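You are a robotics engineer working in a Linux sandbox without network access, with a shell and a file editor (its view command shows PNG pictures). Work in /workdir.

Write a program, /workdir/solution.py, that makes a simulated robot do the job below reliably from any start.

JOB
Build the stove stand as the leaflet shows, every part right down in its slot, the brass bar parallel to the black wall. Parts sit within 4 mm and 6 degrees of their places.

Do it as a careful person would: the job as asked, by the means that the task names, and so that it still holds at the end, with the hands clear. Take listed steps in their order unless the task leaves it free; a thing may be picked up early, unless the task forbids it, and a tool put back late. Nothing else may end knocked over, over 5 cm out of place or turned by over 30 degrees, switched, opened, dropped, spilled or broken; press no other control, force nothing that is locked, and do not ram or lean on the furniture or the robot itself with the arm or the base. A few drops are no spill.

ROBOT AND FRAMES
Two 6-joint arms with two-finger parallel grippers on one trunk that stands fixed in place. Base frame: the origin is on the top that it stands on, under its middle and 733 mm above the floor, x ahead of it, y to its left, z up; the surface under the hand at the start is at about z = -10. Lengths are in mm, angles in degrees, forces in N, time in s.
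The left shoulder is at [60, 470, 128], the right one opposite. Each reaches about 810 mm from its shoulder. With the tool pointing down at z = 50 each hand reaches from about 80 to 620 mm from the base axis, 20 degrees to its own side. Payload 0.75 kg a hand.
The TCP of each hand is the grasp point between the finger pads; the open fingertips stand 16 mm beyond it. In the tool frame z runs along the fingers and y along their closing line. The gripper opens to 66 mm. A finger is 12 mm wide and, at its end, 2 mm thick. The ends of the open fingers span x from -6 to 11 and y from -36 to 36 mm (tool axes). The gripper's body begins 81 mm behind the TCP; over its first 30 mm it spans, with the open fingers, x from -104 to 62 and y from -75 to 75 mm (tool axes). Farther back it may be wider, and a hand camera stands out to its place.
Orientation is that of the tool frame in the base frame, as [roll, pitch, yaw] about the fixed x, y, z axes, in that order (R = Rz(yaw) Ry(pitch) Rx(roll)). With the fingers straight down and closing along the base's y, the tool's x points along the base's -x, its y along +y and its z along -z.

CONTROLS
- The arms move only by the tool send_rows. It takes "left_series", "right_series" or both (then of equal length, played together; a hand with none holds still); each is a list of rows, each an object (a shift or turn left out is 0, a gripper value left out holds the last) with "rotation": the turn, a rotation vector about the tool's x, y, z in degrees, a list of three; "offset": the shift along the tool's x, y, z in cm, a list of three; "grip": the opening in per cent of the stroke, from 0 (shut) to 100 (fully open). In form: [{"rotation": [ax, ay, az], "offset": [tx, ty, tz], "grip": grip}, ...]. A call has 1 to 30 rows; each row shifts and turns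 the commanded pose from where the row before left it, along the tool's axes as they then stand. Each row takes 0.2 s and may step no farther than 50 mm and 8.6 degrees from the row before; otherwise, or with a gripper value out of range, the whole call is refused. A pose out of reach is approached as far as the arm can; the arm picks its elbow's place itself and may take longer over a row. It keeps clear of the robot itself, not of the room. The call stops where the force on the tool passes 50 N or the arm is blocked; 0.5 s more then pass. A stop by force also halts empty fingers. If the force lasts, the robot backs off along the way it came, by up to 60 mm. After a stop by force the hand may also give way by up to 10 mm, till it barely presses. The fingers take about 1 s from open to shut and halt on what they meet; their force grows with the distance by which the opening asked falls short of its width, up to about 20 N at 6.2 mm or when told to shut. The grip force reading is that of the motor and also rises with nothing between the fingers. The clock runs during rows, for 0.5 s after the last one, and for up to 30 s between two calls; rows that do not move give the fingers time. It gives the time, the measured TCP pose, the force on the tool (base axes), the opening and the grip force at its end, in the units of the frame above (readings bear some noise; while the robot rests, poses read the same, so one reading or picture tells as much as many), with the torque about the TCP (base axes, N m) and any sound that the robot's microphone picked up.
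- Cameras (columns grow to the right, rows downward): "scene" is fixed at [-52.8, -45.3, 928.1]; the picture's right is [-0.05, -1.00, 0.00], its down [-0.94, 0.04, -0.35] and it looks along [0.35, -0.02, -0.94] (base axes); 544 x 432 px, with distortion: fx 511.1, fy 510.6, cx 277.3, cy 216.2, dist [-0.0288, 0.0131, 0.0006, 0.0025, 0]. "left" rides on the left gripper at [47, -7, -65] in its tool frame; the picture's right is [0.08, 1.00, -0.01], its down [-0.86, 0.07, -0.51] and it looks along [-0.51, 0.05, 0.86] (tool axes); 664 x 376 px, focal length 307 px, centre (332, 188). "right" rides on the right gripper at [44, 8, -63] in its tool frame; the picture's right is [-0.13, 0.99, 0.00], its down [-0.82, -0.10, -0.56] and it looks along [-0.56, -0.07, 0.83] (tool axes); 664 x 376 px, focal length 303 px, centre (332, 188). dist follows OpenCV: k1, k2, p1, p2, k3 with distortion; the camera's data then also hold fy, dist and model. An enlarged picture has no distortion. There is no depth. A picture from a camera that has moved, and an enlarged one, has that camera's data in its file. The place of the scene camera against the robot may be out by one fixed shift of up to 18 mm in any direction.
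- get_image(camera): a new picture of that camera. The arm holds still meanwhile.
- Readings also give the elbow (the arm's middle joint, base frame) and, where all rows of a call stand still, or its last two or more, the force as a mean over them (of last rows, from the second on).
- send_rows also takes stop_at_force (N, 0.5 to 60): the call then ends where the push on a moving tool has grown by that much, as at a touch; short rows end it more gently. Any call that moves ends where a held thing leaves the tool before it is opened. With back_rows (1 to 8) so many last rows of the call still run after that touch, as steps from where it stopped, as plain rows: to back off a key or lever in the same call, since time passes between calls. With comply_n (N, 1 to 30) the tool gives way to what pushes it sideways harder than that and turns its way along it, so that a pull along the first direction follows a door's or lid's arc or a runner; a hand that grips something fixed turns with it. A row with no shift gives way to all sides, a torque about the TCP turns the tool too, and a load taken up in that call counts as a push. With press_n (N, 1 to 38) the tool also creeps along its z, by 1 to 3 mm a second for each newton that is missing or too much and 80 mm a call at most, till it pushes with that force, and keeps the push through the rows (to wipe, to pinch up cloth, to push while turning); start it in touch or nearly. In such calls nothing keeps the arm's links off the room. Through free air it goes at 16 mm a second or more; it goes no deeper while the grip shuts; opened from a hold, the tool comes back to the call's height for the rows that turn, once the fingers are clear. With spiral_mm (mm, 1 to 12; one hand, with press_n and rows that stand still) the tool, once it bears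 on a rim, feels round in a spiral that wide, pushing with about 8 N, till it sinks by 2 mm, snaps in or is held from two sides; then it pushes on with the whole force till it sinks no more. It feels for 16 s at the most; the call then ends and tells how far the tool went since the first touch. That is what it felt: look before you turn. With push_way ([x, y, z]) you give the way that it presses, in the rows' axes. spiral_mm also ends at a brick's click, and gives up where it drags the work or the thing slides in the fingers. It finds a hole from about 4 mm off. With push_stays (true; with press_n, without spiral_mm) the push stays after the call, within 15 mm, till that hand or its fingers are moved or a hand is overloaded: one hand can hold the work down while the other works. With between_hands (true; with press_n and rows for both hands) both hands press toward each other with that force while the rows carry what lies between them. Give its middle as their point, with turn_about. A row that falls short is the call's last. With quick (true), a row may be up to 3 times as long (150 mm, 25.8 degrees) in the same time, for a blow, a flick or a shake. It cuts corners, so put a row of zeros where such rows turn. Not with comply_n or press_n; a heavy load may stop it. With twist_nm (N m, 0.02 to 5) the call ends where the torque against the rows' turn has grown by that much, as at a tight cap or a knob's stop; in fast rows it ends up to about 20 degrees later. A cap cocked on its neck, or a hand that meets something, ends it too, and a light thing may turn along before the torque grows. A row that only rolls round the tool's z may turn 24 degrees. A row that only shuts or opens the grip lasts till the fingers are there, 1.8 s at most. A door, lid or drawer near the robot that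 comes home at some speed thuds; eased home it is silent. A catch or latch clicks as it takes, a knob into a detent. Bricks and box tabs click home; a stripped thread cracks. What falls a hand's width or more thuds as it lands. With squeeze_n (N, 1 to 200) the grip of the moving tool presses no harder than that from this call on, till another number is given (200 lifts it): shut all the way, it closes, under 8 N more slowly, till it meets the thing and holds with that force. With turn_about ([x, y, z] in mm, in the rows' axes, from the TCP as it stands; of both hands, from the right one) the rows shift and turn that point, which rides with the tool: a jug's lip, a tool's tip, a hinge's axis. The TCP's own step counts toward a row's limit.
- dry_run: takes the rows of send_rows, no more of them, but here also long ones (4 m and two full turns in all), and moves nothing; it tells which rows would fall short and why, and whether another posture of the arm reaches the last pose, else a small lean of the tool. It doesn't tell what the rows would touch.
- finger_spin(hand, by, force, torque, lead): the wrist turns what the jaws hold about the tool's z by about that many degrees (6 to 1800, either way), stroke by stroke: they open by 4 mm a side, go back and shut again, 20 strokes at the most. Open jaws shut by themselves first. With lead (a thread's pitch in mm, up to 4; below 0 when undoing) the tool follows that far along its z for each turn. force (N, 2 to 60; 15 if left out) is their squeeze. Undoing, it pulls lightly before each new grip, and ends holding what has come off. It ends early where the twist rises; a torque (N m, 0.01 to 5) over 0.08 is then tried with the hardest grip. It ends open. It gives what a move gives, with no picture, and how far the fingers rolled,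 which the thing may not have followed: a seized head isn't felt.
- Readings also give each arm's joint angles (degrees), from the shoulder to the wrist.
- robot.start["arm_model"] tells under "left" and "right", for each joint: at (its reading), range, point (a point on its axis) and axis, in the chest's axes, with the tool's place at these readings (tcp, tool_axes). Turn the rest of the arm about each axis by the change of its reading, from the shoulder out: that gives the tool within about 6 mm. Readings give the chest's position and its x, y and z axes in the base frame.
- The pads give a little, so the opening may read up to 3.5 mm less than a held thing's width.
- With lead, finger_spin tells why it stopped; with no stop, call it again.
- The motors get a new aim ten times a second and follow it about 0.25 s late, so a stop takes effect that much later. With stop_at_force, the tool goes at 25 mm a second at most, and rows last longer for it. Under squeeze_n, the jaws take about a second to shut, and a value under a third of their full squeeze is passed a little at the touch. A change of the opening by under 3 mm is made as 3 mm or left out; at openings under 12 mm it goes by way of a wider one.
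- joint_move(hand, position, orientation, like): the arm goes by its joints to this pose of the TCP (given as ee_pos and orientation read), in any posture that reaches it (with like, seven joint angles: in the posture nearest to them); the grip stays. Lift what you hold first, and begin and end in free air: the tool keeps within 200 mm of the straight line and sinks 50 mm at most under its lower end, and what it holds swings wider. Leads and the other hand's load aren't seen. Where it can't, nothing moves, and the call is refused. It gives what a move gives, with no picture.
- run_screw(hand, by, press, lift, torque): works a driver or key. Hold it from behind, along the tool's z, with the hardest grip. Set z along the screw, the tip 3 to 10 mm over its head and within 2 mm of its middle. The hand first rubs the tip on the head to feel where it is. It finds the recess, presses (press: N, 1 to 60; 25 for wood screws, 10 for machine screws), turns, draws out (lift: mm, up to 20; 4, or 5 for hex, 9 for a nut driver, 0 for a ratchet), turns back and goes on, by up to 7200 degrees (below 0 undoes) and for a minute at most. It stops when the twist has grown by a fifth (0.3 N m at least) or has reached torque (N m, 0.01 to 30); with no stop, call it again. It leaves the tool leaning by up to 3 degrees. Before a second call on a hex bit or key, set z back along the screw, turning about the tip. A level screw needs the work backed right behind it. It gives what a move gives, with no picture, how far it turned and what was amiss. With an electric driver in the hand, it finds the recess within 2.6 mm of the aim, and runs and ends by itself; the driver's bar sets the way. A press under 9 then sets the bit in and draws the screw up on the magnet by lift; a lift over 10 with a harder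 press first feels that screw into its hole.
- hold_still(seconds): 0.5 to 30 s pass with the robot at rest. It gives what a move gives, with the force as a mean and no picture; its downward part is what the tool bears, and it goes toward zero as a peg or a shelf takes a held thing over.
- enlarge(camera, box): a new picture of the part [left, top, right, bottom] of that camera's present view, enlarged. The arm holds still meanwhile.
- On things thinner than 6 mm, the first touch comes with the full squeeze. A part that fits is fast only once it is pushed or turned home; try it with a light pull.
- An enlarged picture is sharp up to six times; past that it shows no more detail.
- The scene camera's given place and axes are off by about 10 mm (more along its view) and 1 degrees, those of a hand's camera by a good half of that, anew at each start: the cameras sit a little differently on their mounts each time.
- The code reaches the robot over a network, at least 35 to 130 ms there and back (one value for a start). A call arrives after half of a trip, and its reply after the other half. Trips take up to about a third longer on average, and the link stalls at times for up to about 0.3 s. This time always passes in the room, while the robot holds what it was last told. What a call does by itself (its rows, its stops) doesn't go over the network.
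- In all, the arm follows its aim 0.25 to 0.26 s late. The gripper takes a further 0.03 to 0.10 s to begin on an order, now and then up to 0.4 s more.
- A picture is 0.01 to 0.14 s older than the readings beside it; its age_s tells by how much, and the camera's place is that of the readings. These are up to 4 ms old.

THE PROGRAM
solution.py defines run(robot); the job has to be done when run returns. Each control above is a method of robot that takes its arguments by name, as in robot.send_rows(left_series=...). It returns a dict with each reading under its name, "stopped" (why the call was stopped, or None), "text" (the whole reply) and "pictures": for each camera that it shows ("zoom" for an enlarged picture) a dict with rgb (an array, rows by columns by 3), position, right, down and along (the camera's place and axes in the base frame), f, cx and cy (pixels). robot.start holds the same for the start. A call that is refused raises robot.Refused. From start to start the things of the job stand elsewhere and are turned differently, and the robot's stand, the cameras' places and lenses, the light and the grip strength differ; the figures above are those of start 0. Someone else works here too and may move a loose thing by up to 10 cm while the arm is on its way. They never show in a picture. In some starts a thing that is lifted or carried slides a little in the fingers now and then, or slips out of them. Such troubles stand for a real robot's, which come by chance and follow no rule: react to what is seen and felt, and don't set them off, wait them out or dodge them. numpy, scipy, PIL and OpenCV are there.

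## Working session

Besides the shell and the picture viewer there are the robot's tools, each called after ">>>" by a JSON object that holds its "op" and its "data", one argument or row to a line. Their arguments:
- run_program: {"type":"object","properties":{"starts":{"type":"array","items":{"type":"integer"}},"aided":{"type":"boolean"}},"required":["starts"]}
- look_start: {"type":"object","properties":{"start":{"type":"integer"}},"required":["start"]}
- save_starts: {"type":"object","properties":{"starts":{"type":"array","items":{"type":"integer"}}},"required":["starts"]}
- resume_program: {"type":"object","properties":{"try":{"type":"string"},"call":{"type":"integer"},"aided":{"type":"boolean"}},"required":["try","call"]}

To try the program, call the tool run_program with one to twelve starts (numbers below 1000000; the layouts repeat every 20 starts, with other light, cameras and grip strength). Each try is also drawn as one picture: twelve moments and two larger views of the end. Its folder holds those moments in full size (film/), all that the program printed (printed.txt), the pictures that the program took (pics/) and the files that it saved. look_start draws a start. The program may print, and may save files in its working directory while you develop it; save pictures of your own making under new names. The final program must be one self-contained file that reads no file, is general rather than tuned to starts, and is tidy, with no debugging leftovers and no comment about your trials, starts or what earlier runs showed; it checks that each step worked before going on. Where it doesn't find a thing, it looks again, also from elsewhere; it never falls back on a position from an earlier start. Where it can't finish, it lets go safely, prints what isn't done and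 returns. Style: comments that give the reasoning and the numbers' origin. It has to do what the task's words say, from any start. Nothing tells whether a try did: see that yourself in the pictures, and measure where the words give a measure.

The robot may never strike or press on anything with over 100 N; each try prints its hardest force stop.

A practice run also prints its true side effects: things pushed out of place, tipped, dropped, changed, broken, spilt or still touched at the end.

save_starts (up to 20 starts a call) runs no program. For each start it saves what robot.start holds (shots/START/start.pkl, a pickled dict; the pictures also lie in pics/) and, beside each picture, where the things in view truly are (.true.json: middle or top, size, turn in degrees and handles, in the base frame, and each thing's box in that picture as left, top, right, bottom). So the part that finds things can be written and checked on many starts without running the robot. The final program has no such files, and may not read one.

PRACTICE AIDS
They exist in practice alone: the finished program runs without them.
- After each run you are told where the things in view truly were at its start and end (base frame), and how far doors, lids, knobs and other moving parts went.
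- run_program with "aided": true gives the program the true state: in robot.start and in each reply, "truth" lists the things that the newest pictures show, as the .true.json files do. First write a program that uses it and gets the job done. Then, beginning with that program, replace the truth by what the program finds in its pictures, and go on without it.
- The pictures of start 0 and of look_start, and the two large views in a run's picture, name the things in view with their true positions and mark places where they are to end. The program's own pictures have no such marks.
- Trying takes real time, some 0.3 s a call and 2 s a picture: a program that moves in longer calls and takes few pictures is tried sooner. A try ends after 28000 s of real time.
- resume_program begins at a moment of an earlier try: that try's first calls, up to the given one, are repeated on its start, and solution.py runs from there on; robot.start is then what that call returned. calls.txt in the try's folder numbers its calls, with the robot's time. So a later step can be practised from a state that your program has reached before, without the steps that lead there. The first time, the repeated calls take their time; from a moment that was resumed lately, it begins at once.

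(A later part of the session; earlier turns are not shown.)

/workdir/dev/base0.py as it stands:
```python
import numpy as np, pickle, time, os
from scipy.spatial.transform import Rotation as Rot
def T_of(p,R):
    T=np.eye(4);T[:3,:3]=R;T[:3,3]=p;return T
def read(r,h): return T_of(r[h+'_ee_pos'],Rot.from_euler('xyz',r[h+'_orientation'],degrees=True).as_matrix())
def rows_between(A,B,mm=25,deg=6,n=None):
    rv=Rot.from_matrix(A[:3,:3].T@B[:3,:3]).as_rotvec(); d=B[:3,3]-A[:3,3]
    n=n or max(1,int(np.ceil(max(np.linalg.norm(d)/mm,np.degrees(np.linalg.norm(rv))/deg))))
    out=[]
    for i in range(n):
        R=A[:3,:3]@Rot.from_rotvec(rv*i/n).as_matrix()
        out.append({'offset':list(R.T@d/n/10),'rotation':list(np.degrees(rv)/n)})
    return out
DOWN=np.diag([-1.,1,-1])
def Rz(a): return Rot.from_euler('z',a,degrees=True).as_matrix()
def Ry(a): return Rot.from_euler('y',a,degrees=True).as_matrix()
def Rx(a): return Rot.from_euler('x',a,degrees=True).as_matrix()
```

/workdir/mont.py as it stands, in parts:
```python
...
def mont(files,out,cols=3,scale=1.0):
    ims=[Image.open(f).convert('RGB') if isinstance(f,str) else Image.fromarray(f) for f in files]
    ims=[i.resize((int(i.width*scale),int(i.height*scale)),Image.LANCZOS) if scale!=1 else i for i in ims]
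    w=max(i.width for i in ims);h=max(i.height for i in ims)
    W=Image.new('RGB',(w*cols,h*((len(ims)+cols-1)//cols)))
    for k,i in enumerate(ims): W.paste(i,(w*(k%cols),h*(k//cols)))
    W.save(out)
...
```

```bash
cd /workdir && cat runs/005_start0/printed.txt | sed 's/, /,/g'
```

```text
/workdir/runs/005_start0
zero 0.8 [351.0,34.2,203.2] [179.0,-0.5,179.7] [-1.7,2.4,-1.1] [56.3,40.6,0.0,32.7,-0.1,107.8,56.0] None [] 0.46
t: 0.8
left_ee_pos: [351.0,34.2,203.2]
left_orientation: [179.0,-0.5,179.7]
left_contact_force: [-1.7,2.4,-1.1]
left_mean force: [-1.0,1.98,-1.18]
left_wrist_torque: [-0.06,0.04,0.0]
left_finger_gap: 66.1
left_gripper_force: 0.1
left_joint angles: [56.3,40.6,0.0,32.7,-0.1,107.8,56.0]
left_elbow: [193.0,270.2,317.1]
right_ee_pos: [354.2,-220.0,205.2]
right_orientation: [-179.3,-0.6,-179.8]
right_contact_force: [-0.7,0.2,1.3]
right_mean force: [-0.04,-0.09,0.37]
right_wrist_torque: [-0.01,0.07,0.01]
right_finger_gap: 66.1
right_gripper_force: 0.0
right_joint angles: [40.4,5.9,0.0,87.1,-0.1,88.0,40.2]
right_elbow: [127.9,-412.0,419.9]
left joints allow a turn about the tool's z of: [230.0,-120.0]
chest position: [0.1,0.1,127.8]
chest axes: [[1.0,0.0,0.0],[0.0,1.0,0.0],[0.0,0.0,1.0]]
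zero 1.5 [351.0,34.2,203.2] [179.0,-0.5,179.7] [-1.8,1.9,-0.8] [56.3,40.6,0.0,32.7,-0.1,107.8,56.0] None [] 0.38
zero 2.3 [351.0,34.2,203.2] [179.0,-0.5,179.7] [-2.3,2.2,-1.2] [56.3,40.6,0.0,32.7,-0.1,107.8,56.0] None [] 0.33
move 3.6 [268.3,36.2,117.5] [178.1,-0.7,179.6] [3.7,-8.4,0.9] [64.4,27.7,0.0,71.7,-0.1,82.7,64.0] None [] 0.65
zero 4.4 [268.2,36.3,117.5] [178.1,-0.7,179.6] [4.1,-8.8,0.2] [64.4,27.7,0.0,71.8,-0.1,82.6,64.0] None [] 0.36
zero 5.2 [268.2,36.3,117.5] [178.1,-0.7,179.6] [3.8,-9.4,1.5] [64.4,27.7,0.0,71.8,-0.1,82.6,64.0] None [] 0.35
ax0 1 5.9 [268.2,36.3,117.5] [178.1,-0.7,179.6] [3.7,-9.1,1.0] [64.4,27.7,0.0,71.8,-0.1,82.6,64.0] None [] 0.55
ax0 1 6.7 [268.2,36.4,117.6] [178.2,-0.7,179.6] [4.1,-9.0,1.1] [64.4,27.6,0.0,71.9,-0.1,82.5,64.0] None [] 0.34
ax0 1 7.5 [268.2,36.4,117.6] [178.2,-0.7,179.6] [4.1,-6.9,1.5] [64.4,27.6,0.0,71.9,-0.1,82.5,64.0] None [] 0.33
ax0 1 8.2 [268.1,36.6,117.2] [178.2,-0.7,179.7] [4.3,-8.2,0.2] [64.4,27.6,0.0,72.0,-0.1,82.4,64.1] None [] 0.34
ax0 1 9.0 [266.7,35.8,117.1] [178.2,-0.7,179.7] [2.9,-7.6,0.1] [64.6,27.6,0.0,72.0,-0.1,82.4,64.3] None [] 0.34
ax0 1 9.7 [265.2,36.1,116.3] [178.2,-0.7,179.7] [5.0,-9.0,0.9] [64.7,27.5,0.0,72.2,-0.1,82.3,64.4] None [] 0.36
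ax0 1 10.5 [264.9,36.0,116.8] [178.2,-0.7,179.8] [3.5,-6.2,0.7] [64.8,27.4,0.0,72.2,-0.1,82.3,64.5] None [] 2.35
ax0 1 11.2 [264.1,36.1,116.3] [178.2,-0.7,179.7] [3.0,-6.8,-0.1] [64.9,27.3,0.0,72.5,-0.1,82.2,64.6] None [] 0.52
ax0 1 12.0 [262.8,35.4,116.5] [178.2,-0.7,179.7] [3.4,-7.0,-0.3] [65.0,27.3,0.0,72.5,-0.1,82.2,64.7] None [] 0.35
ax0 1 12.8 [262.8,35.4,116.5] [178.2,-0.7,179.7] [3.4,-7.1,0.2] [65.0,27.3,0.0,72.5,-0.1,82.2,64.7] None [] 0.35
ax0 1 13.5 [261.7,34.9,116.6] [178.2,-0.7,179.7] [3.4,-6.7,-0.4] [65.2,27.3,0.0,72.5,-0.1,82.2,64.9] None [] 0.35
ax0 1 14.5 [260.6,35.1,117.2] [178.2,-0.6,179.7] [4.6,-7.8,0.9] [65.3,27.2,0.0,72.6,-0.1,82.2,65.0] None [] 0.41
ax0 -1 15.2 [260.6,35.0,117.2] [178.2,-0.6,179.7] [2.8,-5.3,-0.4] [65.3,27.2,0.0,72.6,-0.1,82.2,65.0] None [] 0.39
ax0 -1 16.0 [260.6,35.0,117.2] [178.2,-0.6,179.7] [3.0,-5.9,-0.4] [65.3,27.2,0.0,72.6,-0.1,82.2,65.0] None [] 0.34
ax0 -1 16.8 [260.6,35.0,117.3] [178.2,-0.6,179.7] [2.6,-5.4,-0.6] [65.3,27.2,0.0,72.6,-0.1,82.2,65.0] None [] 0.55
ax0 -1 17.5 [260.6,35.0,117.3] [178.2,-0.6,179.7] [1.3,-3.4,-0.1] [65.3,27.2,0.0,72.6,-0.1,82.2,65.0] None [] 0.39
ax0 -1 18.3 [261.3,35.2,117.2] [178.2,-0.6,179.7] [2.0,-1.6,-1.2] [65.2,27.2,0.0,72.5,-0.1,82.2,64.9] None [] 0.37
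ax0 -1 19.0 [263.8,36.4,117.3] [178.2,-0.7,179.7] [1.4,-4.0,-1.1] [64.9,27.2,0.0,72.5,-0.1,82.2,64.6] None [] 0.37
ax0 -1 20.0 [263.9,36.4,117.3] [178.2,-0.7,179.7] [-1.2,1.5,-2.2] [64.9,27.2,0.0,72.5,-0.1,82.2,64.6] None [] 0.43
ax0 -1 20.7 [264.1,36.6,117.2] [178.2,-0.7,179.7] [1.8,-1.1,-1.5] [64.8,27.2,0.0,72.5,-0.1,82.2,64.5] None [] 0.36
ax0 -1 21.5 [264.1,36.6,117.2] [178.2,-0.7,179.7] [-1.0,1.1,-3.0] [64.8,27.2,0.0,72.5,-0.1,82.2,64.5] None [] 0.36
ax0 -1 22.2 [265.9,36.7,117.8] [178.3,-0.6,179.7] [-0.9,1.0,-3.0] [64.7,27.2,0.0,72.4,-0.1,82.2,64.3] None [] 0.51
ax0 -1 23.0 [266.2,36.6,118.3] [178.4,-0.6,179.7] [-1.8,2.9,-4.0] [64.6,27.2,0.0,72.3,-0.1,82.2,64.3] None [] 0.33
ax0 -1 23.8 [268.3,37.3,118.5] [178.4,-0.6,179.7] [-2.2,3.1,-2.1] [64.4,27.2,0.0,72.2,-0.1,82.2,64.0] None [] 0.33
ax1 1 24.5 [268.3,37.3,118.6] [178.4,-0.6,179.7] [-1.5,3.2,-2.4] [64.4,27.2,0.0,72.2,-0.1,82.2,64.0] None [] 0.33
ax1 1 25.3 [268.5,37.4,118.6] [178.4,-0.6,179.6] [-0.6,-0.1,-2.7] [64.3,27.2,0.0,72.2,-0.1,82.2,63.9] None [] 0.33
ax1 1 26.1 [269.3,37.7,118.6] [178.4,-0.6,179.6] [1.6,-2.4,-0.2] [64.2,27.2,0.0,72.3,-0.1,82.2,63.8] None [] 0.34
ax1 1 26.8 [269.5,38.0,118.5] [178.4,-0.6,179.6] [4.2,-7.7,1.2] [64.2,27.2,0.0,72.3,-0.1,82.2,63.8] None [] 0.33
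ax1 1 27.6 [268.9,39.5,117.2] [178.2,-0.7,179.6] [4.9,-8.5,0.0] [64.2,27.0,0.0,72.8,-0.1,82.1,63.8] None [] 0.5
ax1 1 28.3 [268.9,40.4,117.8] [178.2,-0.7,179.6] [4.5,-8.4,0.3] [64.1,26.9,0.0,73.0,-0.1,82.0,63.7] None [] 0.33
ax1 1 29.1 [269.2,41.3,117.4] [178.2,-0.7,179.6] [2.9,-6.5,-0.8] [64.1,26.8,0.0,73.1,-0.1,82.0,63.7] None [] 0.34
ax1 1 29.9 [268.5,42.9,117.2] [178.2,-0.7,179.6] [3.1,-9.2,0.1] [64.1,26.5,0.0,73.8,-0.1,81.8,63.6] None [] 0.35
ax1 1 30.6 [268.3,43.9,116.7] [178.2,-0.7,179.6] [3.8,-8.5,0.3] [64.0,26.2,0.0,74.2,-0.1,81.6,63.6] None [] 0.38
ax1 1 31.4 [268.1,44.6,117.6] [178.2,-0.7,179.6] [3.2,-7.8,0.1] [64.0,26.1,0.0,74.3,-0.1,81.6,63.6] None [] 0.37
ax1 1 32.1 [268.5,45.2,117.6] [178.2,-0.7,179.6] [4.0,-8.6,0.2] [63.9,26.0,0.0,74.5,-0.1,81.5,63.5] None [] 0.35
ax1 1 32.9 [268.9,45.7,118.5] [178.3,-0.7,179.6] [4.0,-8.3,0.2] [63.8,25.8,0.0,74.6,-0.1,81.5,63.4] None [] 0.53
ax1 -1 33.6 [268.9,45.8,118.7] [178.3,-0.7,179.6] [2.0,-5.9,-1.0] [63.8,25.8,0.0,74.6,-0.1,81.5,63.4] None [] 0.35
ax1 -1 34.4 [268.9,45.8,118.7] [178.3,-0.7,179.6] [0.9,-3.4,-0.5] [63.8,25.8,0.0,74.6,-0.1,81.5,63.4] None [] 0.35
ax1 -1 35.2 [268.9,45.8,118.7] [178.3,-0.7,179.6] [-0.1,0.6,-2.2] [63.8,25.8,0.0,74.6,-0.1,81.5,63.4] None [] 0.34
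ax1 -1 35.9 [268.9,45.8,118.7] [178.3,-0.7,179.6] [-0.7,2.7,-2.2] [63.8,25.8,0.0,74.6,-0.1,81.5,63.4] None [] 0.33
ax1 -1 36.7 [268.9,45.8,118.7] [178.3,-0.7,179.6] [-1.2,1.1,-1.4] [63.8,25.8,0.0,74.6,-0.1,81.5,63.4] None [] 0.32
ax1 -1 37.5 [269.9,43.6,122.5] [178.7,-0.4,179.7] [-2.2,4.7,-2.5] [63.9,25.8,0.0,73.8,-0.1,81.7,63.5] None [] 0.36
ax1 -1 38.2 [269.9,43.5,122.7] [178.7,-0.4,179.7] [-1.8,3.6,-2.2] [63.9,25.8,0.0,73.8,-0.1,81.8,63.5] None [] 0.52
ax1 -1 39.0 [269.7,42.2,123.9] [178.9,-0.3,179.7] [-2.8,6.1,-1.9] [63.9,25.8,0.0,73.5,-0.1,81.8,63.6] None [] 0.35
ax1 -1 39.7 [269.5,41.0,125.2] [179.1,-0.2,179.7] [-4.0,6.2,-2.3] [64.0,25.8,0.0,73.3,-0.1,81.8,63.7] None [] 0.34
ax1 -1 40.5 [269.4,40.0,126.1] [179.3,-0.2,179.7] [-2.0,6.6,-1.6] [64.1,25.9,0.0,73.0,-0.1,81.9,63.8] None [] 0.33
ax1 -1 41.2 [269.7,38.9,126.7] [179.2,-0.2,179.7] [-3.5,6.7,-1.8] [64.1,26.1,0.0,72.6,-0.1,82.2,63.8] None [] 0.35
ax1 -1 42.0 [269.9,38.2,126.8] [179.2,-0.2,179.7] [-3.6,6.7,-1.5] [64.1,26.2,0.0,72.3,-0.1,82.3,63.8] None [] 0.36
ax2 1 42.8 [270.1,37.6,125.7] [179.1,-0.2,179.7] [-3.0,7.6,-1.0] [64.1,26.5,0.0,72.1,-0.1,82.3,63.8] None [] 0.33
ax2 1 43.5 [270.4,37.1,124.1] [179.0,-0.3,179.7] [-2.1,6.9,-1.2] [64.1,26.8,0.0,71.9,-0.1,82.3,63.8] None [] 0.54
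ax2 1 44.3 [270.4,37.1,124.0] [179.0,-0.3,179.7] [-1.5,3.9,-0.2] [64.1,26.7,0.0,71.9,-0.1,82.3,63.8] None [] 0.35
ax2 1 45.1 [270.7,36.6,124.0] [179.2,-0.2,179.7] [-0.1,1.4,2.2] [64.1,26.7,0.0,72.0,-0.1,82.1,63.8] None [] 0.38
ax2 1 45.8 [271.0,36.1,123.9] [179.4,-0.1,179.7] [0.5,-1.4,1.9] [64.1,26.7,0.0,72.0,-0.1,81.9,63.8] None [] 0.34
ax2 1 46.6 [271.2,35.6,123.9] [179.5,-0.1,179.7] [0.8,-1.5,2.4] [64.1,26.7,0.0,72.0,-0.1,81.8,63.8] None [] 0.35
ax2 1 47.4 [271.5,35.1,123.5] [179.6,0.0,179.7] [0.3,-1.5,3.0] [64.1,26.8,0.0,72.0,-0.1,81.6,63.8] None [] 0.36
ax2 1 48.1 [271.3,35.6,122.3] [179.5,0.0,179.7] [0.8,-0.8,2.6] [64.1,26.8,0.0,72.2,-0.1,81.5,63.8] None [] 0.36
ax2 1 48.9 [271.1,35.5,121.6] [179.6,0.0,179.7] [0.7,-0.8,3.4] [64.1,26.8,0.0,72.4,-0.1,81.2,63.8] None [] 0.54
ax2 1 49.6 [271.4,35.4,120.5] [179.6,0.0,179.7] [-0.1,-1.1,1.9] [64.1,26.9,0.0,72.4,-0.1,81.1,63.8] None [] 0.35
ax2 1 50.4 [271.3,35.6,119.1] [179.5,0.0,179.7] [0.7,-2.2,2.2] [64.1,26.9,0.0,72.7,-0.1,80.9,63.8] None [] 0.36
ax2 1 51.1 [271.1,35.6,118.1] [179.5,0.0,179.7] [0.8,-1.7,1.7] [64.1,26.9,0.0,72.9,-0.1,80.7,63.8] None [] 0.37
ax2 -1 51.9 [271.1,35.6,117.9] [179.5,0.0,179.7] [0.7,-1.2,1.3] [64.1,26.9,0.0,72.9,-0.1,80.6,63.8] None [] 0.34
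ax2 -1 52.7 [271.1,35.6,117.9] [179.5,0.0,179.7] [1.1,-0.4,1.5] [64.1,26.9,0.0,72.9,-0.1,80.6,63.8] None [] 0.37
ax2 -1 53.4 [271.1,35.6,117.9] [179.5,0.0,179.7] [-0.3,1.1,-0.3] [64.1,26.9,0.0,72.9,-0.1,80.6,63.8] None [] 0.36
ax2 -1 54.2 [270.9,36.0,117.9] [179.4,-0.1,179.7] [-1.2,1.2,0.1] [64.1,26.9,0.0,72.9,-0.1,80.8,63.8] None [] 0.57
ax2 -1 54.9 [270.7,36.9,118.0] [179.2,-0.2,179.7] [-1.6,3.9,-1.2] [64.1,26.9,0.0,72.9,-0.1,81.0,63.8] None [] 0.4
ax2 -1 55.7 [270.5,37.3,118.5] [179.1,-0.3,179.7] [-3.5,5.2,-1.9] [64.1,26.9,0.0,72.8,-0.1,81.2,63.8] None [] 0.41
ax2 -1 56.6 [270.2,37.6,118.8] [179.0,-0.3,179.7] [-3.4,5.4,-0.9] [64.1,26.9,0.0,72.7,-0.1,81.4,63.8] None [] 0.45
ax2 -1 57.3 [270.5,37.0,120.8] [179.1,-0.3,179.7] [-3.1,6.4,-1.5] [64.1,26.9,0.0,72.4,-0.1,81.7,63.8] None [] 0.39
ax2 -1 58.1 [270.3,37.4,120.8] [179.0,-0.3,179.7] [-2.8,4.9,-1.8] [64.1,26.9,0.0,72.4,-0.1,81.8,63.8] None [] 0.38
ax2 -1 58.9 [270.0,37.7,120.5] [178.9,-0.4,179.7] [-2.0,4.9,-3.2] [64.1,26.9,0.0,72.4,-0.1,81.9,63.8] None [] 0.38
ax2 -1 59.6 [270.0,37.7,121.0] [178.8,-0.4,179.7] [-2.3,4.8,-1.8] [64.1,26.9,0.0,72.3,-0.1,82.1,63.8] None [] 0.56
ax2 -1 60.4 [270.3,37.1,122.9] [178.9,-0.4,179.7] [-1.7,5.1,-2.4] [64.1,26.9,0.0,71.9,-0.1,82.4,63.8] None [] 0.39
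taken dict_keys(['stopped','text','taken','pictures']) 0.34182238578796387
1.88 times; it has an f,cx and cy of its own (376,664,3) 0.29976916313171387
{'stopped': None,'text': 'left hand would fall short: row 1 (row 1: the arm is stretched; short by 444.0 mm and 0.0 degrees; no clear posture reaches the last pose from here)','left hand would fall short': 'row 1 (row 1: the arm is stretched; short by 444.0 mm and 0.0 degrees; no clear posture reaches the last pose from here)','pictures': {}}
{'stopped': None,'text': 'every row is in reach','every row is in reach': '','pictures': {}}
```

```bash
cd /workdir && cat > dev/cal.py <<'E'
import numpy as np, cv2, json, glob, pickle
from PIL import Image
from scipy.optimize import least_squares
from scipy.spatial.transform import Rotation as Rot
from base0 import *
def loadpic(f):
    p=json.load(open(f[:-4]+'.json'))
    p={k:(np.array(v) if isinstance(v,list) else v) for k,v in p.items()}
    p['rgb']=np.array(Image.open(f).convert('RGB'));return p
def camT(p):
    R=np.array([p['right'],p['down'],p['along']]).T
    U,_,V=np.linalg.svd(R)
    return T_of(p['position'],U@V)
def tr(T,P): return P@T[:3,:3].T+T[:3,3]
def proj(p,Pc): return np.stack([p['cx']-.5+p['f']*Pc[...,0]/Pc[...,2],p['cy']-.5+p['f']*Pc[...,1]/Pc[...,2]],-1)
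def exp6(x): return T_of(x[:3],Rot.from_rotvec(x[3:6]).as_matrix())
def log6(T): return np.r_[T[:3,3],Rot.from_matrix(T[:3,:3]).as_rotvec()]
inv=np.linalg.inv
def loop(P):
    P=np.array(P,float);return [(P[i],P[(i+1)%len(P)]) for i in range(len(P))]
def chain(P):
    P=np.array(P,float);return [(P[i],P[i+1]) for i in range(len(P)-1)]
def rect(cx,cy,a,b,z): return loop([(cx-a,cy-b,z),(cx+a,cy-b,z),(cx+a,cy+b,z),(cx-a,cy+b,z)])
def circ(r,z,n=48): return loop([(r*np.cos(t),r*np.sin(t),z) for t in np.arange(n)*2*np.pi/n])
def search(img,uv,n,R,thr=2.):
    t=np.stack([-n[:,1],n[:,0]],1)
    k=np.arange(-R-1.5,R+1.6,.5)
    acc=0
    for a in (-2,-1,0,1,2):
        q=(uv+a*t)[:,None]+k[None,:,None]*n[:,None]
        acc=acc+cv2.remap(img,q[...,0].astype('f4'),q[...,1].astype('f4'),cv2.INTER_CUBIC,borderMode=cv2.BORDER_REPLICATE)/5
    g=np.linalg.norm(acc[:,4:]-acc[:,:-4],axis=2)/2; k=k[2:-2]
    pk=(g[:,1:-1]>=g[:,:-2])&(g[:,1:-1]>g[:,2:])
    sc=np.where(pk,g[:,1:-1],0)*np.exp(-.5*(k[1:-1]/R)**2*2)
    i=sc.argmax(1)+1;r=np.arange(len(uv))
    a,b,c=g[r,i-1],g[r,i],g[r,i+1]
    d=k[i]+.5*np.clip(.5*(a-c)/(a-2*b+c-1e-9),-1,1)
    return d,(sc.max(1)>thr)
def calib(pics,T0s,model,x0,Rs=(20,10,5,3,2),fixpose=None,step=1.5,vis=None,out=None,share=False):
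    """T0s: object in camera frame"""
    E=np.array(model(x0));idx=[];tt=[]
    for i,(a,b) in enumerate(E):
        L=np.linalg.norm(b-a);n=max(1,int(L/step));idx+=[i]*n;tt+=list((np.arange(n)+.5)/n)
    idx=np.array(idx);tt=np.array(tt)[:,None]
    def pts(x):
        E=np.array(model(x));D=E[idx,1]-E[idx,0];return E[idx,0]+tt*D,D/np.linalg.norm(D,axis=1)[:,None]
    x=np.array(x0,float);Ts=[t.copy() for t in T0s];nx=len(x)
    imgs=[cv2.GaussianBlur(p['rgb'].astype('f4'),(0,0),.7) for p in pics]
    for it,R in enumerate(Rs):
        P,D=pts(x);obs=[]
        for p,T,img in zip(pics,Ts,imgs):
            uv=proj(p,tr(T,P));t=proj(p,tr(T,P+.01*D))-uv;t/=np.linalg.norm(t,axis=1)[:,None];n=np.stack([t[:,1],-t[:,0]],1)
            d,ok=search(img,uv,n,R);h,w=img.shape[:2]
            ok&=(uv[:,0]>3)&(uv[:,1]>3)&(uv[:,0]<w-4)&(uv[:,1]<h-4)
            if vis: ok&=vis(x,P,inv(T)[:3,3])
            obs.append((ok,(uv+d[:,None]*n)[ok],n[ok]))
        def res(v):
            P,_=pts(v[:nx]);o=[(v[:nx]-x0)*(30 if it<len(Rs)-3 else .05)]
            for j,(p,T,(ok,q,n)) in enumerate(zip(pics,Ts,obs)):
                e=v[nx+6*j:nx+6*j+6]
                o.append(((proj(p,tr(T@exp6(e),P[ok]))-q)*n).sum(1))
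                if fixpose is not None:o.append(np.tile(e*fixpose,20))
            return np.concatenate(o)
        s=least_squares(res,np.r_[x,np.zeros(6*len(Ts))],loss='cauchy',f_scale=max(.4,R/6),x_scale='jac',max_nfev=25)
        x=s.x[:nx];Ts=[T@exp6(s.x[nx+6*j:nx+6*j+6]) for j,T in enumerate(Ts)]
    if out is not None:
        P,_=pts(x)
        for p,T,(ok,q,n) in zip(pics,Ts,obs):
            im=p['rgb'].copy()
            for u in proj(p,tr(T,P[ok])): im[int(round(u[1]))%im.shape[0],int(round(u[0]))%im.shape[1]]=(0,255,0)
            out.append(im)
    return x,Ts,np.median(abs(s.fun))
def backplane(p,T,uv,axis,val):
    C=inv(T);d=C[:3,:3]@np.array([(uv[0]+.5-p['cx'])/p['f'],(uv[1]+.5-p['cy'])/p['f'],1]);return C[:3,3]+d*(val-C[axis,3])/d[axis]
def ortho(p,T,o,ex,ey,w,h,k):
    X,Y=np.meshgrid(np.arange(int(w*k))/k,np.arange(int(h*k))/k)
    P=np.array(o)+X[...,None]*np.array(ex)+Y[...,None]*np.array(ey)
    q=proj(p,tr(T,P)).astype('f4');return cv2.remap(p['rgb'],q[...,0],q[...,1],cv2.INTER_CUBIC)
E
cat > dev/c1.py <<'E'
from cal import *
import sys; sys.path.insert(0,'..'); from mont import mont
def model(x):
    a,h,r=x
    E=rect(0,0,75,75,0)+circ(r,0)
    for sx in(-1,1):
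        for sy in(-1,1):E+=rect(a*sx,a*sy,h,h,0)
    return E
out=[]
for st,c,s,yaw in [(8,(340,83,9),133/150,101),(10,(285,-26,6),134/150,-69),(17,(370,126,6),146/150,-167)]:
    p=loadpic(f'../runs/003_start{st}/pics/001_zoom.png')
    T=inv(camT(p))@T_of(np.array(c)+[0,0,12*s],Rz(yaw));T[:3,3]/=s
    # coarse shift
    E=np.array(model([52,9.5,29.5]));P=np.concatenate([E[:,0]+t*(E[:,1]-E[:,0]) for t in np.linspace(.1,.9,7)])
    g=cv2.GaussianBlur(p['rgb'].astype('f4').mean(2),(0,0),2);g=cv2.GaussianBlur(np.minimum(np.hypot(*np.gradient(g)),2),(0,0),2)
    uv=proj(p,tr(T,P)).astype(int);G=np.pad(g,400)
    b=max((G[uv[:,1]+400+j,uv[:,0]+400+i].sum(),i,j) for i in range(-120,120,2) for j in range(-120,120,2))
    T=exp6([0,0,0,-b[2]/p['f'],b[1]/p['f'],0])@T
    x,Ts,r=calib([p],[T],model,[52,9.5,29.5],Rs=(10,6,4,3,2),out=out)
    print(st,x.round(2),r,Ts[0][:3,3]*s,T[:3,3]*s)
mont(out,'../pics/a.png')
E
cd dev && python3 c1.py
```

```text
8 [52.07  9.42 30.17] 0.11343009576575477 [-29.48234197  -8.09758173 935.13553496] [-30.07994498  -7.53121869 940.21556425]
10 [52.14  9.4  30.06] 0.13609841186287575 [ 53.33324272  59.75695087 911.42806776] [ 52.61175612  59.550425   903.31133415]
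17 [52.12  9.38 30.03] 0.06509594977749927 [-45.25736368  43.33322049 941.20786481] [-45.526257    44.2491443  948.96656187]
```

```bash
cd /workdir && cat > dev/base1.py <<'E'
class Arm:
    def __init__(s,robot,h):
        s.robot,s.h=robot,h;s.r=robot.start;s.cmd=read(s.r,h);s.log=[]
    def pose(s): return read(s.r,s.h)
    def send(s,rows,**k):
        for i in range(0,len(rows),30):
            s.r=s.robot.send_rows(**{s.h+'_series':rows[i:i+30]},**k)
            if s.r['stopped']: print('STOP',s.r['stopped'])
    def move(s,T,mm=30,deg=7,**k):
        s.send(rows_between(s.cmd,T,mm,deg),**k);s.cmd=T.copy()
    def grip(s,g): s.send([{'grip':g}])
    def pic(s,tag,box=None):
        p=s.robot.enlarge(camera=s.h,box=box)['pictures']['zoom'] if box else s.robot.get_image(camera=s.h)['pictures'][s.h]
        s.log.append(dict(tag=tag,p=p,pose=s.pose(),cmd=s.cmd.copy(),q=s.r[s.h+'_joint angles'],gap=s.r[s.h+'_finger_gap']))
def thing(robot,n): return [t for t in robot.start['truth'] if t['name']==n]
E
cat dev/base0.py dev/base1.py - > solution.py <<'E'
def run(robot):
    L,R=Arm(robot,'left'),Arm(robot,'right')
    F=np.array(thing(robot,'cast foot')[0]['centre'])
    park={'left':T_of([300,400,250],DOWN),'right':T_of([300,-400,250],DOWN)}
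    for a in (L,R): a.move(park[a.h])
    robot.get_image(camera='scene')
    for a,sg in ((L,1),(R,-1)):
        a.move(T_of([350,600*sg,200],DOWN))
        for g in (100,50,27,10,0):
            a.grip(g);a.pic(f'finger{g}');a.pic(f'fingerz{g}',[180,80,484,252])
        a.grip(100)
        a.move(park[a.h])
        for yaw,pit,d in [(0,0,(0,0,150)),(0,20,(0,0,150)),(0,20,(0,0,70)),(0,0,(0,0,70)),(-45,0,(0,0,70)),(-90,0,(0,0,70)),(-90,20,(0,50,100)),(-140,20,(0,0,70)),(-200,20,(0,0,70)),(-90,0,(0,100,200)),(0,0,(-80,100,200)),(45,0,(0,0,100)),(80,20,(0,0,100)),(0,0,(0,0,150))]:
            a.move(T_of(F+np.array(d)*[1,sg,1],Rz(yaw*sg)@Ry(pit)@DOWN))
            a.pic('foot',[0,0,664,376]) if yaw else a.pic('foot')
            a.pic('footz',[166,0,498,188])
        a.move(park[a.h])
    for a,n,dz,sg in ((L,'post holder',130,1),(L,'priming dish',80,1),(L,'purple burner',90,1),(R,'plate holder',130,-1)):
        t=thing(robot,n)[0]
        for yaw,pit in((0,20),(0,0),(-90,0),(-45,0)):
            c=np.array(t['centre'])-Rz(yaw*sg)@[(20-pit)*3,0,0]
            a.move(T_of([c[0],c[1],170],Rz(yaw*sg)@Ry(pit)@DOWN))
            a.move(T_of(c+[0,0,dz],Rz(yaw*sg)@Ry(pit)@DOWN));a.pic(n)
            for u in (0,166,332):
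                for v in (0,120):a.pic(n+'z',[u,v,u+332,v+188])
        a.move(T_of([c[0],c[1],170],a.cmd[:3,:3]))
    R.move(park['right'])
    pickle.dump((L.log,R.log,robot.start),open('log.pkl','wb'))
    L.move(T_of(F+[0,0,150],DOWN));L.grip(0)
    L.move(T_of(F+[105,20,100],DOWN));L.move(T_of(F+[105,20,20],DOWN))
    for i in range(10):
        L.move(T_of(F+[105-11*(i+1),20,20],DOWN),mm=4);print(L.r['left_ee_pos'],L.r['left_contact_force'])
        if L.r['stopped']:break
    L.send([{'offset':[-.5,0,-3]}]*4)
E
```

```text
(no output)
```

>>> {"op": "run_program", "data": {
  "starts": [18],
  "aided": true
}}

```text
start 18: the program ran to its end; ended at 199 s after 289 calls; force stops 0; side effects: none; picture: runs/006_start18/film.png
truly, at the start (base frame, mm): cast foot middle [297.0, 5.0, 7.0], turned 167.0 degrees; priming dish middle [219.0, 399.0, 3.0], turned -112.0 degrees; purple burner middle [107.0, 228.0, 12.0], turned -51.0 degrees; grooved post middle [369.0, 271.0, 44.0], turned 157.0 degrees; grooved post middle [350.0, 230.0, 44.0], turned 68.0 degrees; grooved post middle [331.0, 189.0, 44.0], turned 65.0 degrees; grooved post middle [311.0, 147.0, 44.0], turned 65.0 degrees; vented wall middle [281.0, -306.0, 33.0], turned -168.0 degrees; vented wall middle [274.0, -272.0, 33.0], turned -168.0 degrees; vented wall middle [267.0, -238.0, 33.0], turned -168.0 degrees; port wall middle [261.0, -206.0, 33.0], turned -168.0 degrees; brass cross bar middle [247.0, -136.0, 17.0], turned -168.0 degrees; steel cross bar middle [254.0, -170.0, 17.0], turned -168.0 degrees; post holder middle [340.0, 209.0, 6.0], turned -115.0 degrees; leaflet middle [586.0, 133.0, 120.0], turned -88.0 degrees; plate holder middle [264.0,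 -221.0, 5.0], turned -78.0 degrees
truly, at the end (base frame, mm): cast foot middle [297.0, 5.0, 7.0], turned 167.0 degrees; priming dish middle [219.0, 399.0, 3.0], turned -112.0 degrees; purple burner middle [107.0, 228.0, 12.0], turned -51.0 degrees; grooved post middle [350.0, 230.0, 44.0], turned 68.0 degrees; grooved post middle [331.0, 189.0, 44.0], turned 65.0 degrees; grooved post middle [311.0, 147.0, 44.0], turned 65.0 degrees; vented wall middle [281.0, -306.0, 33.0], turned -168.0 degrees; vented wall middle [274.0, -272.0, 33.0], turned -168.0 degrees; vented wall middle [267.0, -238.0, 33.0], turned -168.0 degrees; port wall middle [261.0, -206.0, 33.0], turned -168.0 degrees; brass cross bar middle [247.0, -136.0, 17.0], turned -168.0 degrees; steel cross bar middle [254.0, -170.0, 17.0], turned -168.0 degrees; post holder middle [340.0, 209.0, 6.0], turned -115.0 degrees; plate holder middle [264.0, -221.0, 5.0], turned -78.0 degrees; leaflet middle [586.0, 133.0, 120.0], turned -88.0 degrees
[392.2, 26.8, 34.6] [7.9, -10.0, -0.6]
[381.1, 27.6, 35.3] [6.9, -9.9, -1.1]
[371.2, 28.0, 35.6] [7.0, -9.5, -0.9]
[359.0, 26.9, 37.4] [6.5, -9.3, -0.9]
[348.7, 27.2, 36.9] [6.6, -10.5, 0.0]
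[337.6, 27.3, 36.5] [5.4, -9.0, -0.8]
[328.0, 27.0, 37.4] [5.1, -9.3, -1.4]
[315.0, 27.3, 37.2] [5.3, -8.6, -1.2]
[304.4, 27.5, 39.0] [4.6, -7.8, -2.3]
[292.9, 26.5, 38.1] [5.2, -8.6, -1.6]
```

```bash
cd /workdir/dev && cat > v1.py <<'E'
from cal import *
import sys; sys.path.insert(0,'..'); from mont import mont
L,R,st=pickle.load(open('../runs/006_start18/log.pkl','rb'))
print([(i,l['tag']) for i,l in enumerate(L) if not l['tag'].endswith('z')])
mont([L[i]['p']['rgb'] for i in (0,1,5,9,10,12,14,16,38,45)]+[R[i]['p']['rgb'] for i in (9,38)],'../pics/a.png',3,.8)
E
python3 v1.py
```

```text
[(0, 'finger100'), (1, 'fingerz100'), (2, 'finger50'), (3, 'fingerz50'), (4, 'finger27'), (5, 'fingerz27'), (6, 'finger10'), (7, 'fingerz10'), (8, 'finger0'), (9, 'fingerz0'), (10, 'foot'), (12, 'foot'), (14, 'foot'), (16, 'foot'), (18, 'foot'), (20, 'foot'), (22, 'foot'), (24, 'foot'), (26, 'foot'), (28, 'foot'), (30, 'foot'), (32, 'foot'), (34, 'foot'), (36, 'foot'), (38, 'post holder'), (45, 'post holder'), (52, 'post holder'), (59, 'post holder'), (66, 'priming dish'), (73, 'priming dish'), (80, 'priming dish'), (87, 'priming dish'), (94, 'purple burner'), (101, 'purple burner'), (108, 'purple burner'), (115, 'purple burner')]
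```

View /workdir/pics/a.png

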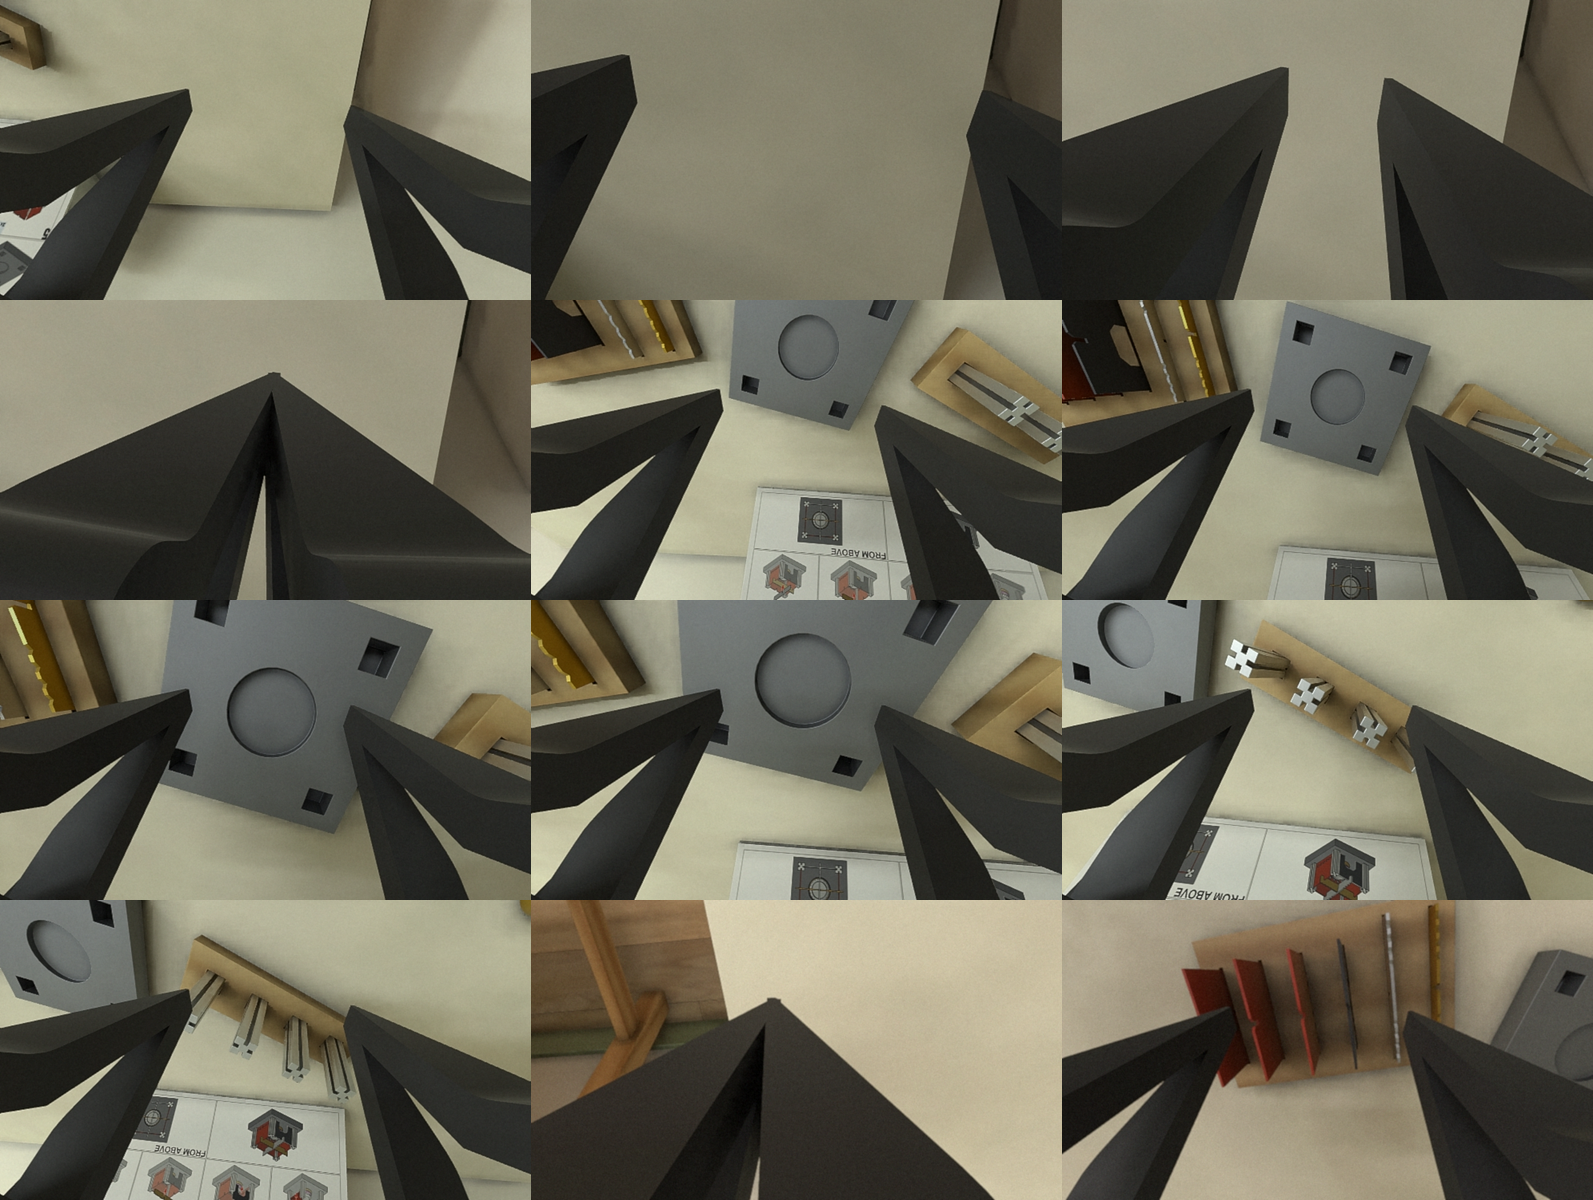

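```bash
cd /workdir/dev && cat > c2.py <<'E'
from cal import *
import sys; sys.path.insert(0,'..'); from mont import mont
np.set_printoptions(precision=1,suppress=True,linewidth=200)
L,R,st=pickle.load(open('../runs/006_start18/log.pkl','rb'))
def model(x):
    a,h,r=52.1,9.4,30.06
    E=rect(0,0,75,75,0)+circ(r,0)
    for sx in(-1,1):
        for sy in(-1,1):E+=rect(a*sx,a*sy,h,h,0)
    return E
s=136.3/150;F=T_of([297,5,7+12*s],Rz(167))
out=[];rec=[]
for h,log in (('left',L),('right',R)):
  for l in log:
    if l['tag']!='foot':continue
    p=l['p'];T=inv(camT(p))@F;T[:3,3]/=s
    E=np.array(model(0));P=np.concatenate([a+(b-a)*np.arange(0,1,2/np.linalg.norm(b-a))[:,None] for a,b in E])
    g=cv2.GaussianBlur(p['rgb'].astype('f4').mean(2),(0,0),1);g=cv2.GaussianBlur(np.minimum(np.hypot(*np.gradient(g)),4),(0,0),2);G=np.pad(g,1000)
    best=(0,)
    for yw in (-6,-3,0,3,6):
      for dz in (-16,-8,0,8,16):
        T1=T@T_of([0,0,dz],Rz(yw));uv=proj(p,tr(T1,P)).astype(int)+1000
        b=max((G[uv[:,1]+j,uv[:,0]+i].sum(),i,j) for i in range(-40,40,2) for j in range(-40,40,2))
        if b[0]>best[0]:best=b+(T1,)
    b=best;T=b[3];T[:2,3]+=np.array(b[1:3])*T[2,3]/p['f']
    x,Ts,r=calib([p],[T],model,[0],Rs=(8,6,4,3,2),out=out)
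    T=Ts[0];T[:3,3]*=s;C=F@inv(T)
    tool=C@inv(camT(p))@l['pose']
    d=lambda A,B:np.r_[A[:3,3]-B[:3,3],np.degrees(Rot.from_matrix(A[:3,:3]@B[:3,:3].T).as_rotvec())]
    print(h[0],np.delete(l['q'],2).round().astype(int),'read-cmd',d(l['pose'],l['cmd']),'true-read',d(tool,l['pose']),round(r,2))
    rec.append((h,l['q'],l['pose'],camT(p),C,r))
pickle.dump(rec,open('rec18.pkl','wb'))
E
python3 c2.py
```

```text
l [63 35 51  0 94 63] read-cmd [-1.5  1.  -0.4  0.3 -0.1 -0.2] true-read [ 5.4  2.   4.4 -1.4  1.9 -2.3] 0.14
l [ 57  49  29  17 113  62] read-cmd [ 2.2 -0.2 -0.4  0.6 -0.7  0.3] true-read [ 5.9  1.6  2.9 -2.2  1.2 -2.1] 0.19
l [57 48 48 16 96 57] read-cmd [  0.6  -0.1 -10.    1.3   0.4   0.3] true-read [ 4.9  1.4  3.5 -2.5  1.3 -1.7] 0.13
l [63 38 63  0 80 63] read-cmd [-0.2 -0.1 -9.5  1.2  0.6  0.1] true-read [ 4.2  1.4  4.2 -1.7  1.4 -1.8] 0.14
l [63 38 64  0 80 18] read-cmd [ 0.5  1.9 -8.9  1.4  0.3  0.3] true-read [ 3.8 -2.3  3.6 -1.7  1.4 -1.9] 0.12
l [ 63  38  64   0  80 -27] read-cmd [ 0.5  1.7 -8.6  1.4  0.3  0.4] true-read [ 0.5 -4.6  3.7 -1.7  1.5 -2. ] 0.14
l [ 64  40  55  -9 103 -27] read-cmd [ 1.2  2.6  1.5 -0.3 -0.1  0.4] true-read [-0.1 -4.6 -0.1 -1.8  2.4 -2. ] 0.16
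l [ 70  42  56 -19  89 -68] read-cmd [ 2.2  0.1  4.1  0.1 -0.2  0.6] true-read [-4.6 -2.9  0.4 -0.6  2.2 -2. ] 0.1
l [  69   29   82  -18   58 -123] read-cmd [ 0.6 -0.1 -7.9  1.  -0.3  0.3] true-read [-6.1  2.3  1.5 -0.4  1.  -1.5] 0.12
l [ 57  16  75   0  91 -33] read-cmd [-0.8  0.1 -9.3  1.2  0.4 -0.1] true-read [ 1.4 -3.2  1.3 -2.1  1.3 -2.3] 0.13
l [67  8 84  0 88 67] read-cmd [ 1.4 -1.1 -3.   0.7 -0.2  0.1] true-read [ 4.3  2.8  2.9 -1.7  1.4 -2.2] 0.08
l [ 63  35  61   0  84 108] read-cmd [ 0.1  3.1 -0.7  0.4 -0.1 -0.1] true-read [ 1.8  5.8  4.  -1.7  1.4 -2.1] 0.13
l [ 58  26  80  14  60 132] read-cmd [ 0.4  0.1 -9.   1.3 -0.1 -0.6] true-read [ 0.3  6.   3.6 -1.6  0.2 -1.7] 0.13
l [63 35 51  0 93 63] read-cmd [ 0.7  1.2  0.5  0.  -0.3  0.5] true-read [ 5.5  1.3  4.7 -1.4  1.9 -2.3] 0.14
r [64 37 47  0 95 63] read-cmd [-0.8 -3.4  1.8 -0.2 -0.2  0.1] true-read [-1.7 -1.  -7.6 -1.4  0.1  1.4] 0.23
r [ 57  54  18  18 118  65] read-cmd [ 0.6 -0.9  0.5 -0.3 -0.5 -0.1] true-read [-1.6 -2.3 -6.3 -0.1  0.6  1.7] 0.23
r [57 50 43 17 98 58] read-cmd [-0.1 -1.1 -9.6 -1.2  0.6 -0. ] true-read [-3.4 -0.5 -5.2 -0.2  0.8  1.9] 0.19
r [64 40 60  0 81 63] read-cmd [-1.1  0.3 -9.7 -0.9  0.7  0. ] true-read [-0.8  0.5 -6.2 -0.9  1.   1.4] 0.17
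r [64 40 60  0 81 18] read-cmd [ 0.2 -0.8 -9.7 -1.1  0.3  0. ] true-read [-0.5 -1.1 -6.6 -0.9  0.3  1.4] 0.16
r [ 64  40  60   0  81 -26] read-cmd [ 0.1 -1.1 -9.7 -1.2  0.3 -0.2] true-read [-0.6 -2.3 -6.8 -0.4  0.1  1.4] 0.14
r [ 64  43  50  -9 105 -26] read-cmd [ 0.4  0.5  0.1  0.5 -0.  -0.4] true-read [-0.5 -5.  -5.6 -0.4  0.9  1.4] 0.21
r [ 70  45  51 -19  91 -68] read-cmd [ 0.5  0.3  1.2 -0.1  0.1 -0.4] true-read [ 3.2 -5.1 -5.7 -0.4  0.6  1.1] 0.15
r [  69   31   78  -18   60 -123] read-cmd [-0.1  0.6 -8.4 -1.2  0.1 -0.1] true-read [ 5.6 -0.9 -6.5 -0.6  0.5  1. ] 0.14
r [ 58  18  71   0  92 -32] read-cmd [ 0.8  1.6 -8.3 -1.1  0.4  0.3] true-read [ 0.7 -1.7 -7.9 -0.8  0.4  1.6] 0.15
r [67 10 82  0 88 67] read-cmd [ 2.2  2.6 -4.4 -0.6 -0.1 -0. ] true-read [  5.1   5.5 -10.6  -1.6   0.8   1.3] 0.15
r [ 64  37  57   0  86 108] read-cmd [-1.1 -1.5  2.6  0.1 -0.4  0.1] true-read [ 0.9 -0.3 -6.5 -0.9  1.2  1.5] 0.19
r [ 59  28  78  14  62 133] read-cmd [-0.2 -0.7 -8.4 -1.2  0.2  0.5] true-read [ 1.1  2.9 -6.1 -0.2  0.5  1.9] 0.23
r [63 38 46  0 96 64] read-cmd [ 0.   0.   0.8  0.2  0.1 -0.3] true-read [ 1.3 -0.7 -5.9 -0.9  1.2  1.3] 0.18
```

```bash
cd /workdir/dev && cat > kin.py <<'E'
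from cal import *
def rodr(a,t):
    K=np.array([[0,-a[2],a[1]],[a[2],0,-a[0]],[-a[1],a[0],0]]);return np.eye(3)+np.sin(t)*K+(1-np.cos(t))*K@K
class Kin:
    def __init__(s,st,h):
        m=st['arm_model'][h];k=[0,1,3,4,5,6];c=np.array(st['chest position'])
        s.q0=np.radians(np.array(m['at'])[k]);s.pt=np.array(m['point'])[k]+c;a=np.array(m['axis'])[k];s.ax=a/np.linalg.norm(a,axis=1)[:,None]
        U,_,V=np.linalg.svd(np.array(m['tool_axes']).T);s.T0=T_of(np.array(m['tcp'])+c,U@V)
    def fk(s,q):
        T=np.eye(4);A=[];P=[]
        for a,p,d in zip(s.ax,s.pt,q-s.q0):
            A.append(T[:3,:3]@a);P.append(tr(T,p));R=rodr(a,d);T=T@T_of(p-R@p,R)
        T=T@s.T0;A=np.array(A);P=np.array(P)
        return T,np.r_[np.cross(A,T[:3,3]-P).T,A.T],P
    def ik(s,T,q):
        q=q.copy()
        for i in range(8):
            F,J,_=s.fk(q);q+=np.linalg.solve(J,np.r_[T[:3,3]-F[:3,3],Rot.from_matrix(T[:3,:3]@F[:3,:3].T).as_rotvec()])
        return q
d6=lambda A,B:np.r_[A[:3,3]-B[:3,3],np.degrees(Rot.from_matrix(A[:3,:3]@B[:3,:3].T).as_rotvec())]
E
cat > c3.py <<'E'
from kin import *
np.set_printoptions(precision=2,suppress=True,linewidth=200)
L,R,st=pickle.load(open('../runs/006_start18/log.pkl','rb'))
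for l in L[38::7]:print(l['tag'],d6(l['pose'],l['cmd']).round())
rec=pickle.load(open('rec18.pkl','rb'))
for h in('left','right'):
    k=Kin(st,h);rr=[r for r in rec if r[0]==h]
    qs=[np.radians(np.delete(r[1],2)) for r in rr]
    print('fk-read',np.abs([d6(k.fk(q)[0],r[2]) for q,r in zip(qs,rr)]).max(0))
    qs=[k.ik(r[2],q) for q,r in zip(qs,rr)]
    M=inv(rr[0][2])@rr[0][3]
    for mode in (0,1):
      def res(v):
        o=[]
        for q,r in zip(qs,rr):
            T,J,P=k.fk(q);g=J[2]/500
            dq=np.radians(v[:6]+np.r_[0,v[12:14],0,v[14],0]*g)
            T=k.fk(q+dq)[0]
            if mode: T=T_of(T[:3,3],Rot.from_rotvec(np.radians(v[19:22])).as_matrix()@T[:3,:3])
            C=T@M@exp6(np.r_[v[6:9],np.radians(v[9:12])])
            Cm=r[4].copy();Cm[:3,3]+=v[15:18]+v[18]*.01*(Cm[:3,3]-[297,5,18])
            o.append(d6(C,Cm)*[1,1,1,3,3,3])
        return np.r_[np.ravel(o),v[:15]*.1,v[15:19],v[19:]*.1]
      s=least_squares(res,np.zeros(22));print(h,s.x[:6],s.x[6:12],s.x[12:15],s.x[15:]);print((s.fun[:6*len(rr)].reshape(-1,6)/[1,1,1,3,3,3]).std(0))
E
python3 c3.py
```

```text
post holder [-1. -1.  6. -1. -1.  0.]
post holder [-0. -0.  5. -1. -1.  0.]
post holder [-0. -2.  5. -0. -1.  0.]
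post holder [ 1. -1.  6. -1. -1.  0.]
priming dish [ 2. -0.  2. -0. -1.  0.]
priming dish [-0. -2. 21. -1. -1.  0.]
priming dish [-1. -1. 23. -0. -1.  0.]
priming dish [ 1. -3. 21. -1. -1.  1.]
purple burner [ 1. -1. 23. -0. -1.  0.]
purple burner [ 0. -1. 24. -0. -1.  0.]
purple burner [-1. -1. 23. -0. -1.  0.]
purple burner [ 2. -2. 21. -0. -1.  0.]
fk-read [0.66 0.37 0.77 0.12 0.11 0.06]
left [-0.65 -0.63  1.75  2.   -0.89 -2.53] [ 2.04  4.3   3.28  0.03 -0.22  0.41] [ 0.24  1.24 -0.31] [-0.65 -0.33 -0.17 -0.54  0.    0.    0.  ]
[0.88 0.53 0.63 0.18 0.2  0.09]
left [-0.44 -0.14  1.54  1.34 -0.64 -2.33] [ 1.83  4.44  3.15 -0.01 -0.24  0.37] [ 0.58  1.18 -0.29] [-0.46 -0.02 -0.16 -0.73 -0.53  0.53  0.05]
[0.77 0.44 0.59 0.19 0.2  0.06]
fk-read [0.71 0.31 0.72 0.07 0.07 0.08]
right [-0.32  3.4  -2.5   0.38  1.31 -0.81] [ 0.8  -5.19  3.28 -0.04  0.13 -1.1 ] [ 2.46 -1.87  1.58] [ 0.24  0.82 -0.59  0.78  0.    0.    0.  ]
[1.37 0.87 0.87 0.12 0.23 0.1 ]
right [-0.06  4.02 -2.57 -0.33  1.69 -1.08] [ 0.8  -4.84  2.82 -0.09  0.22 -1.4 ] [ 2.85 -1.68  1.58] [-0.05  0.31 -0.65  0.54  0.76  0.48 -0.89]
[1.24 0.85 0.88 0.1  0.23 0.11]
```

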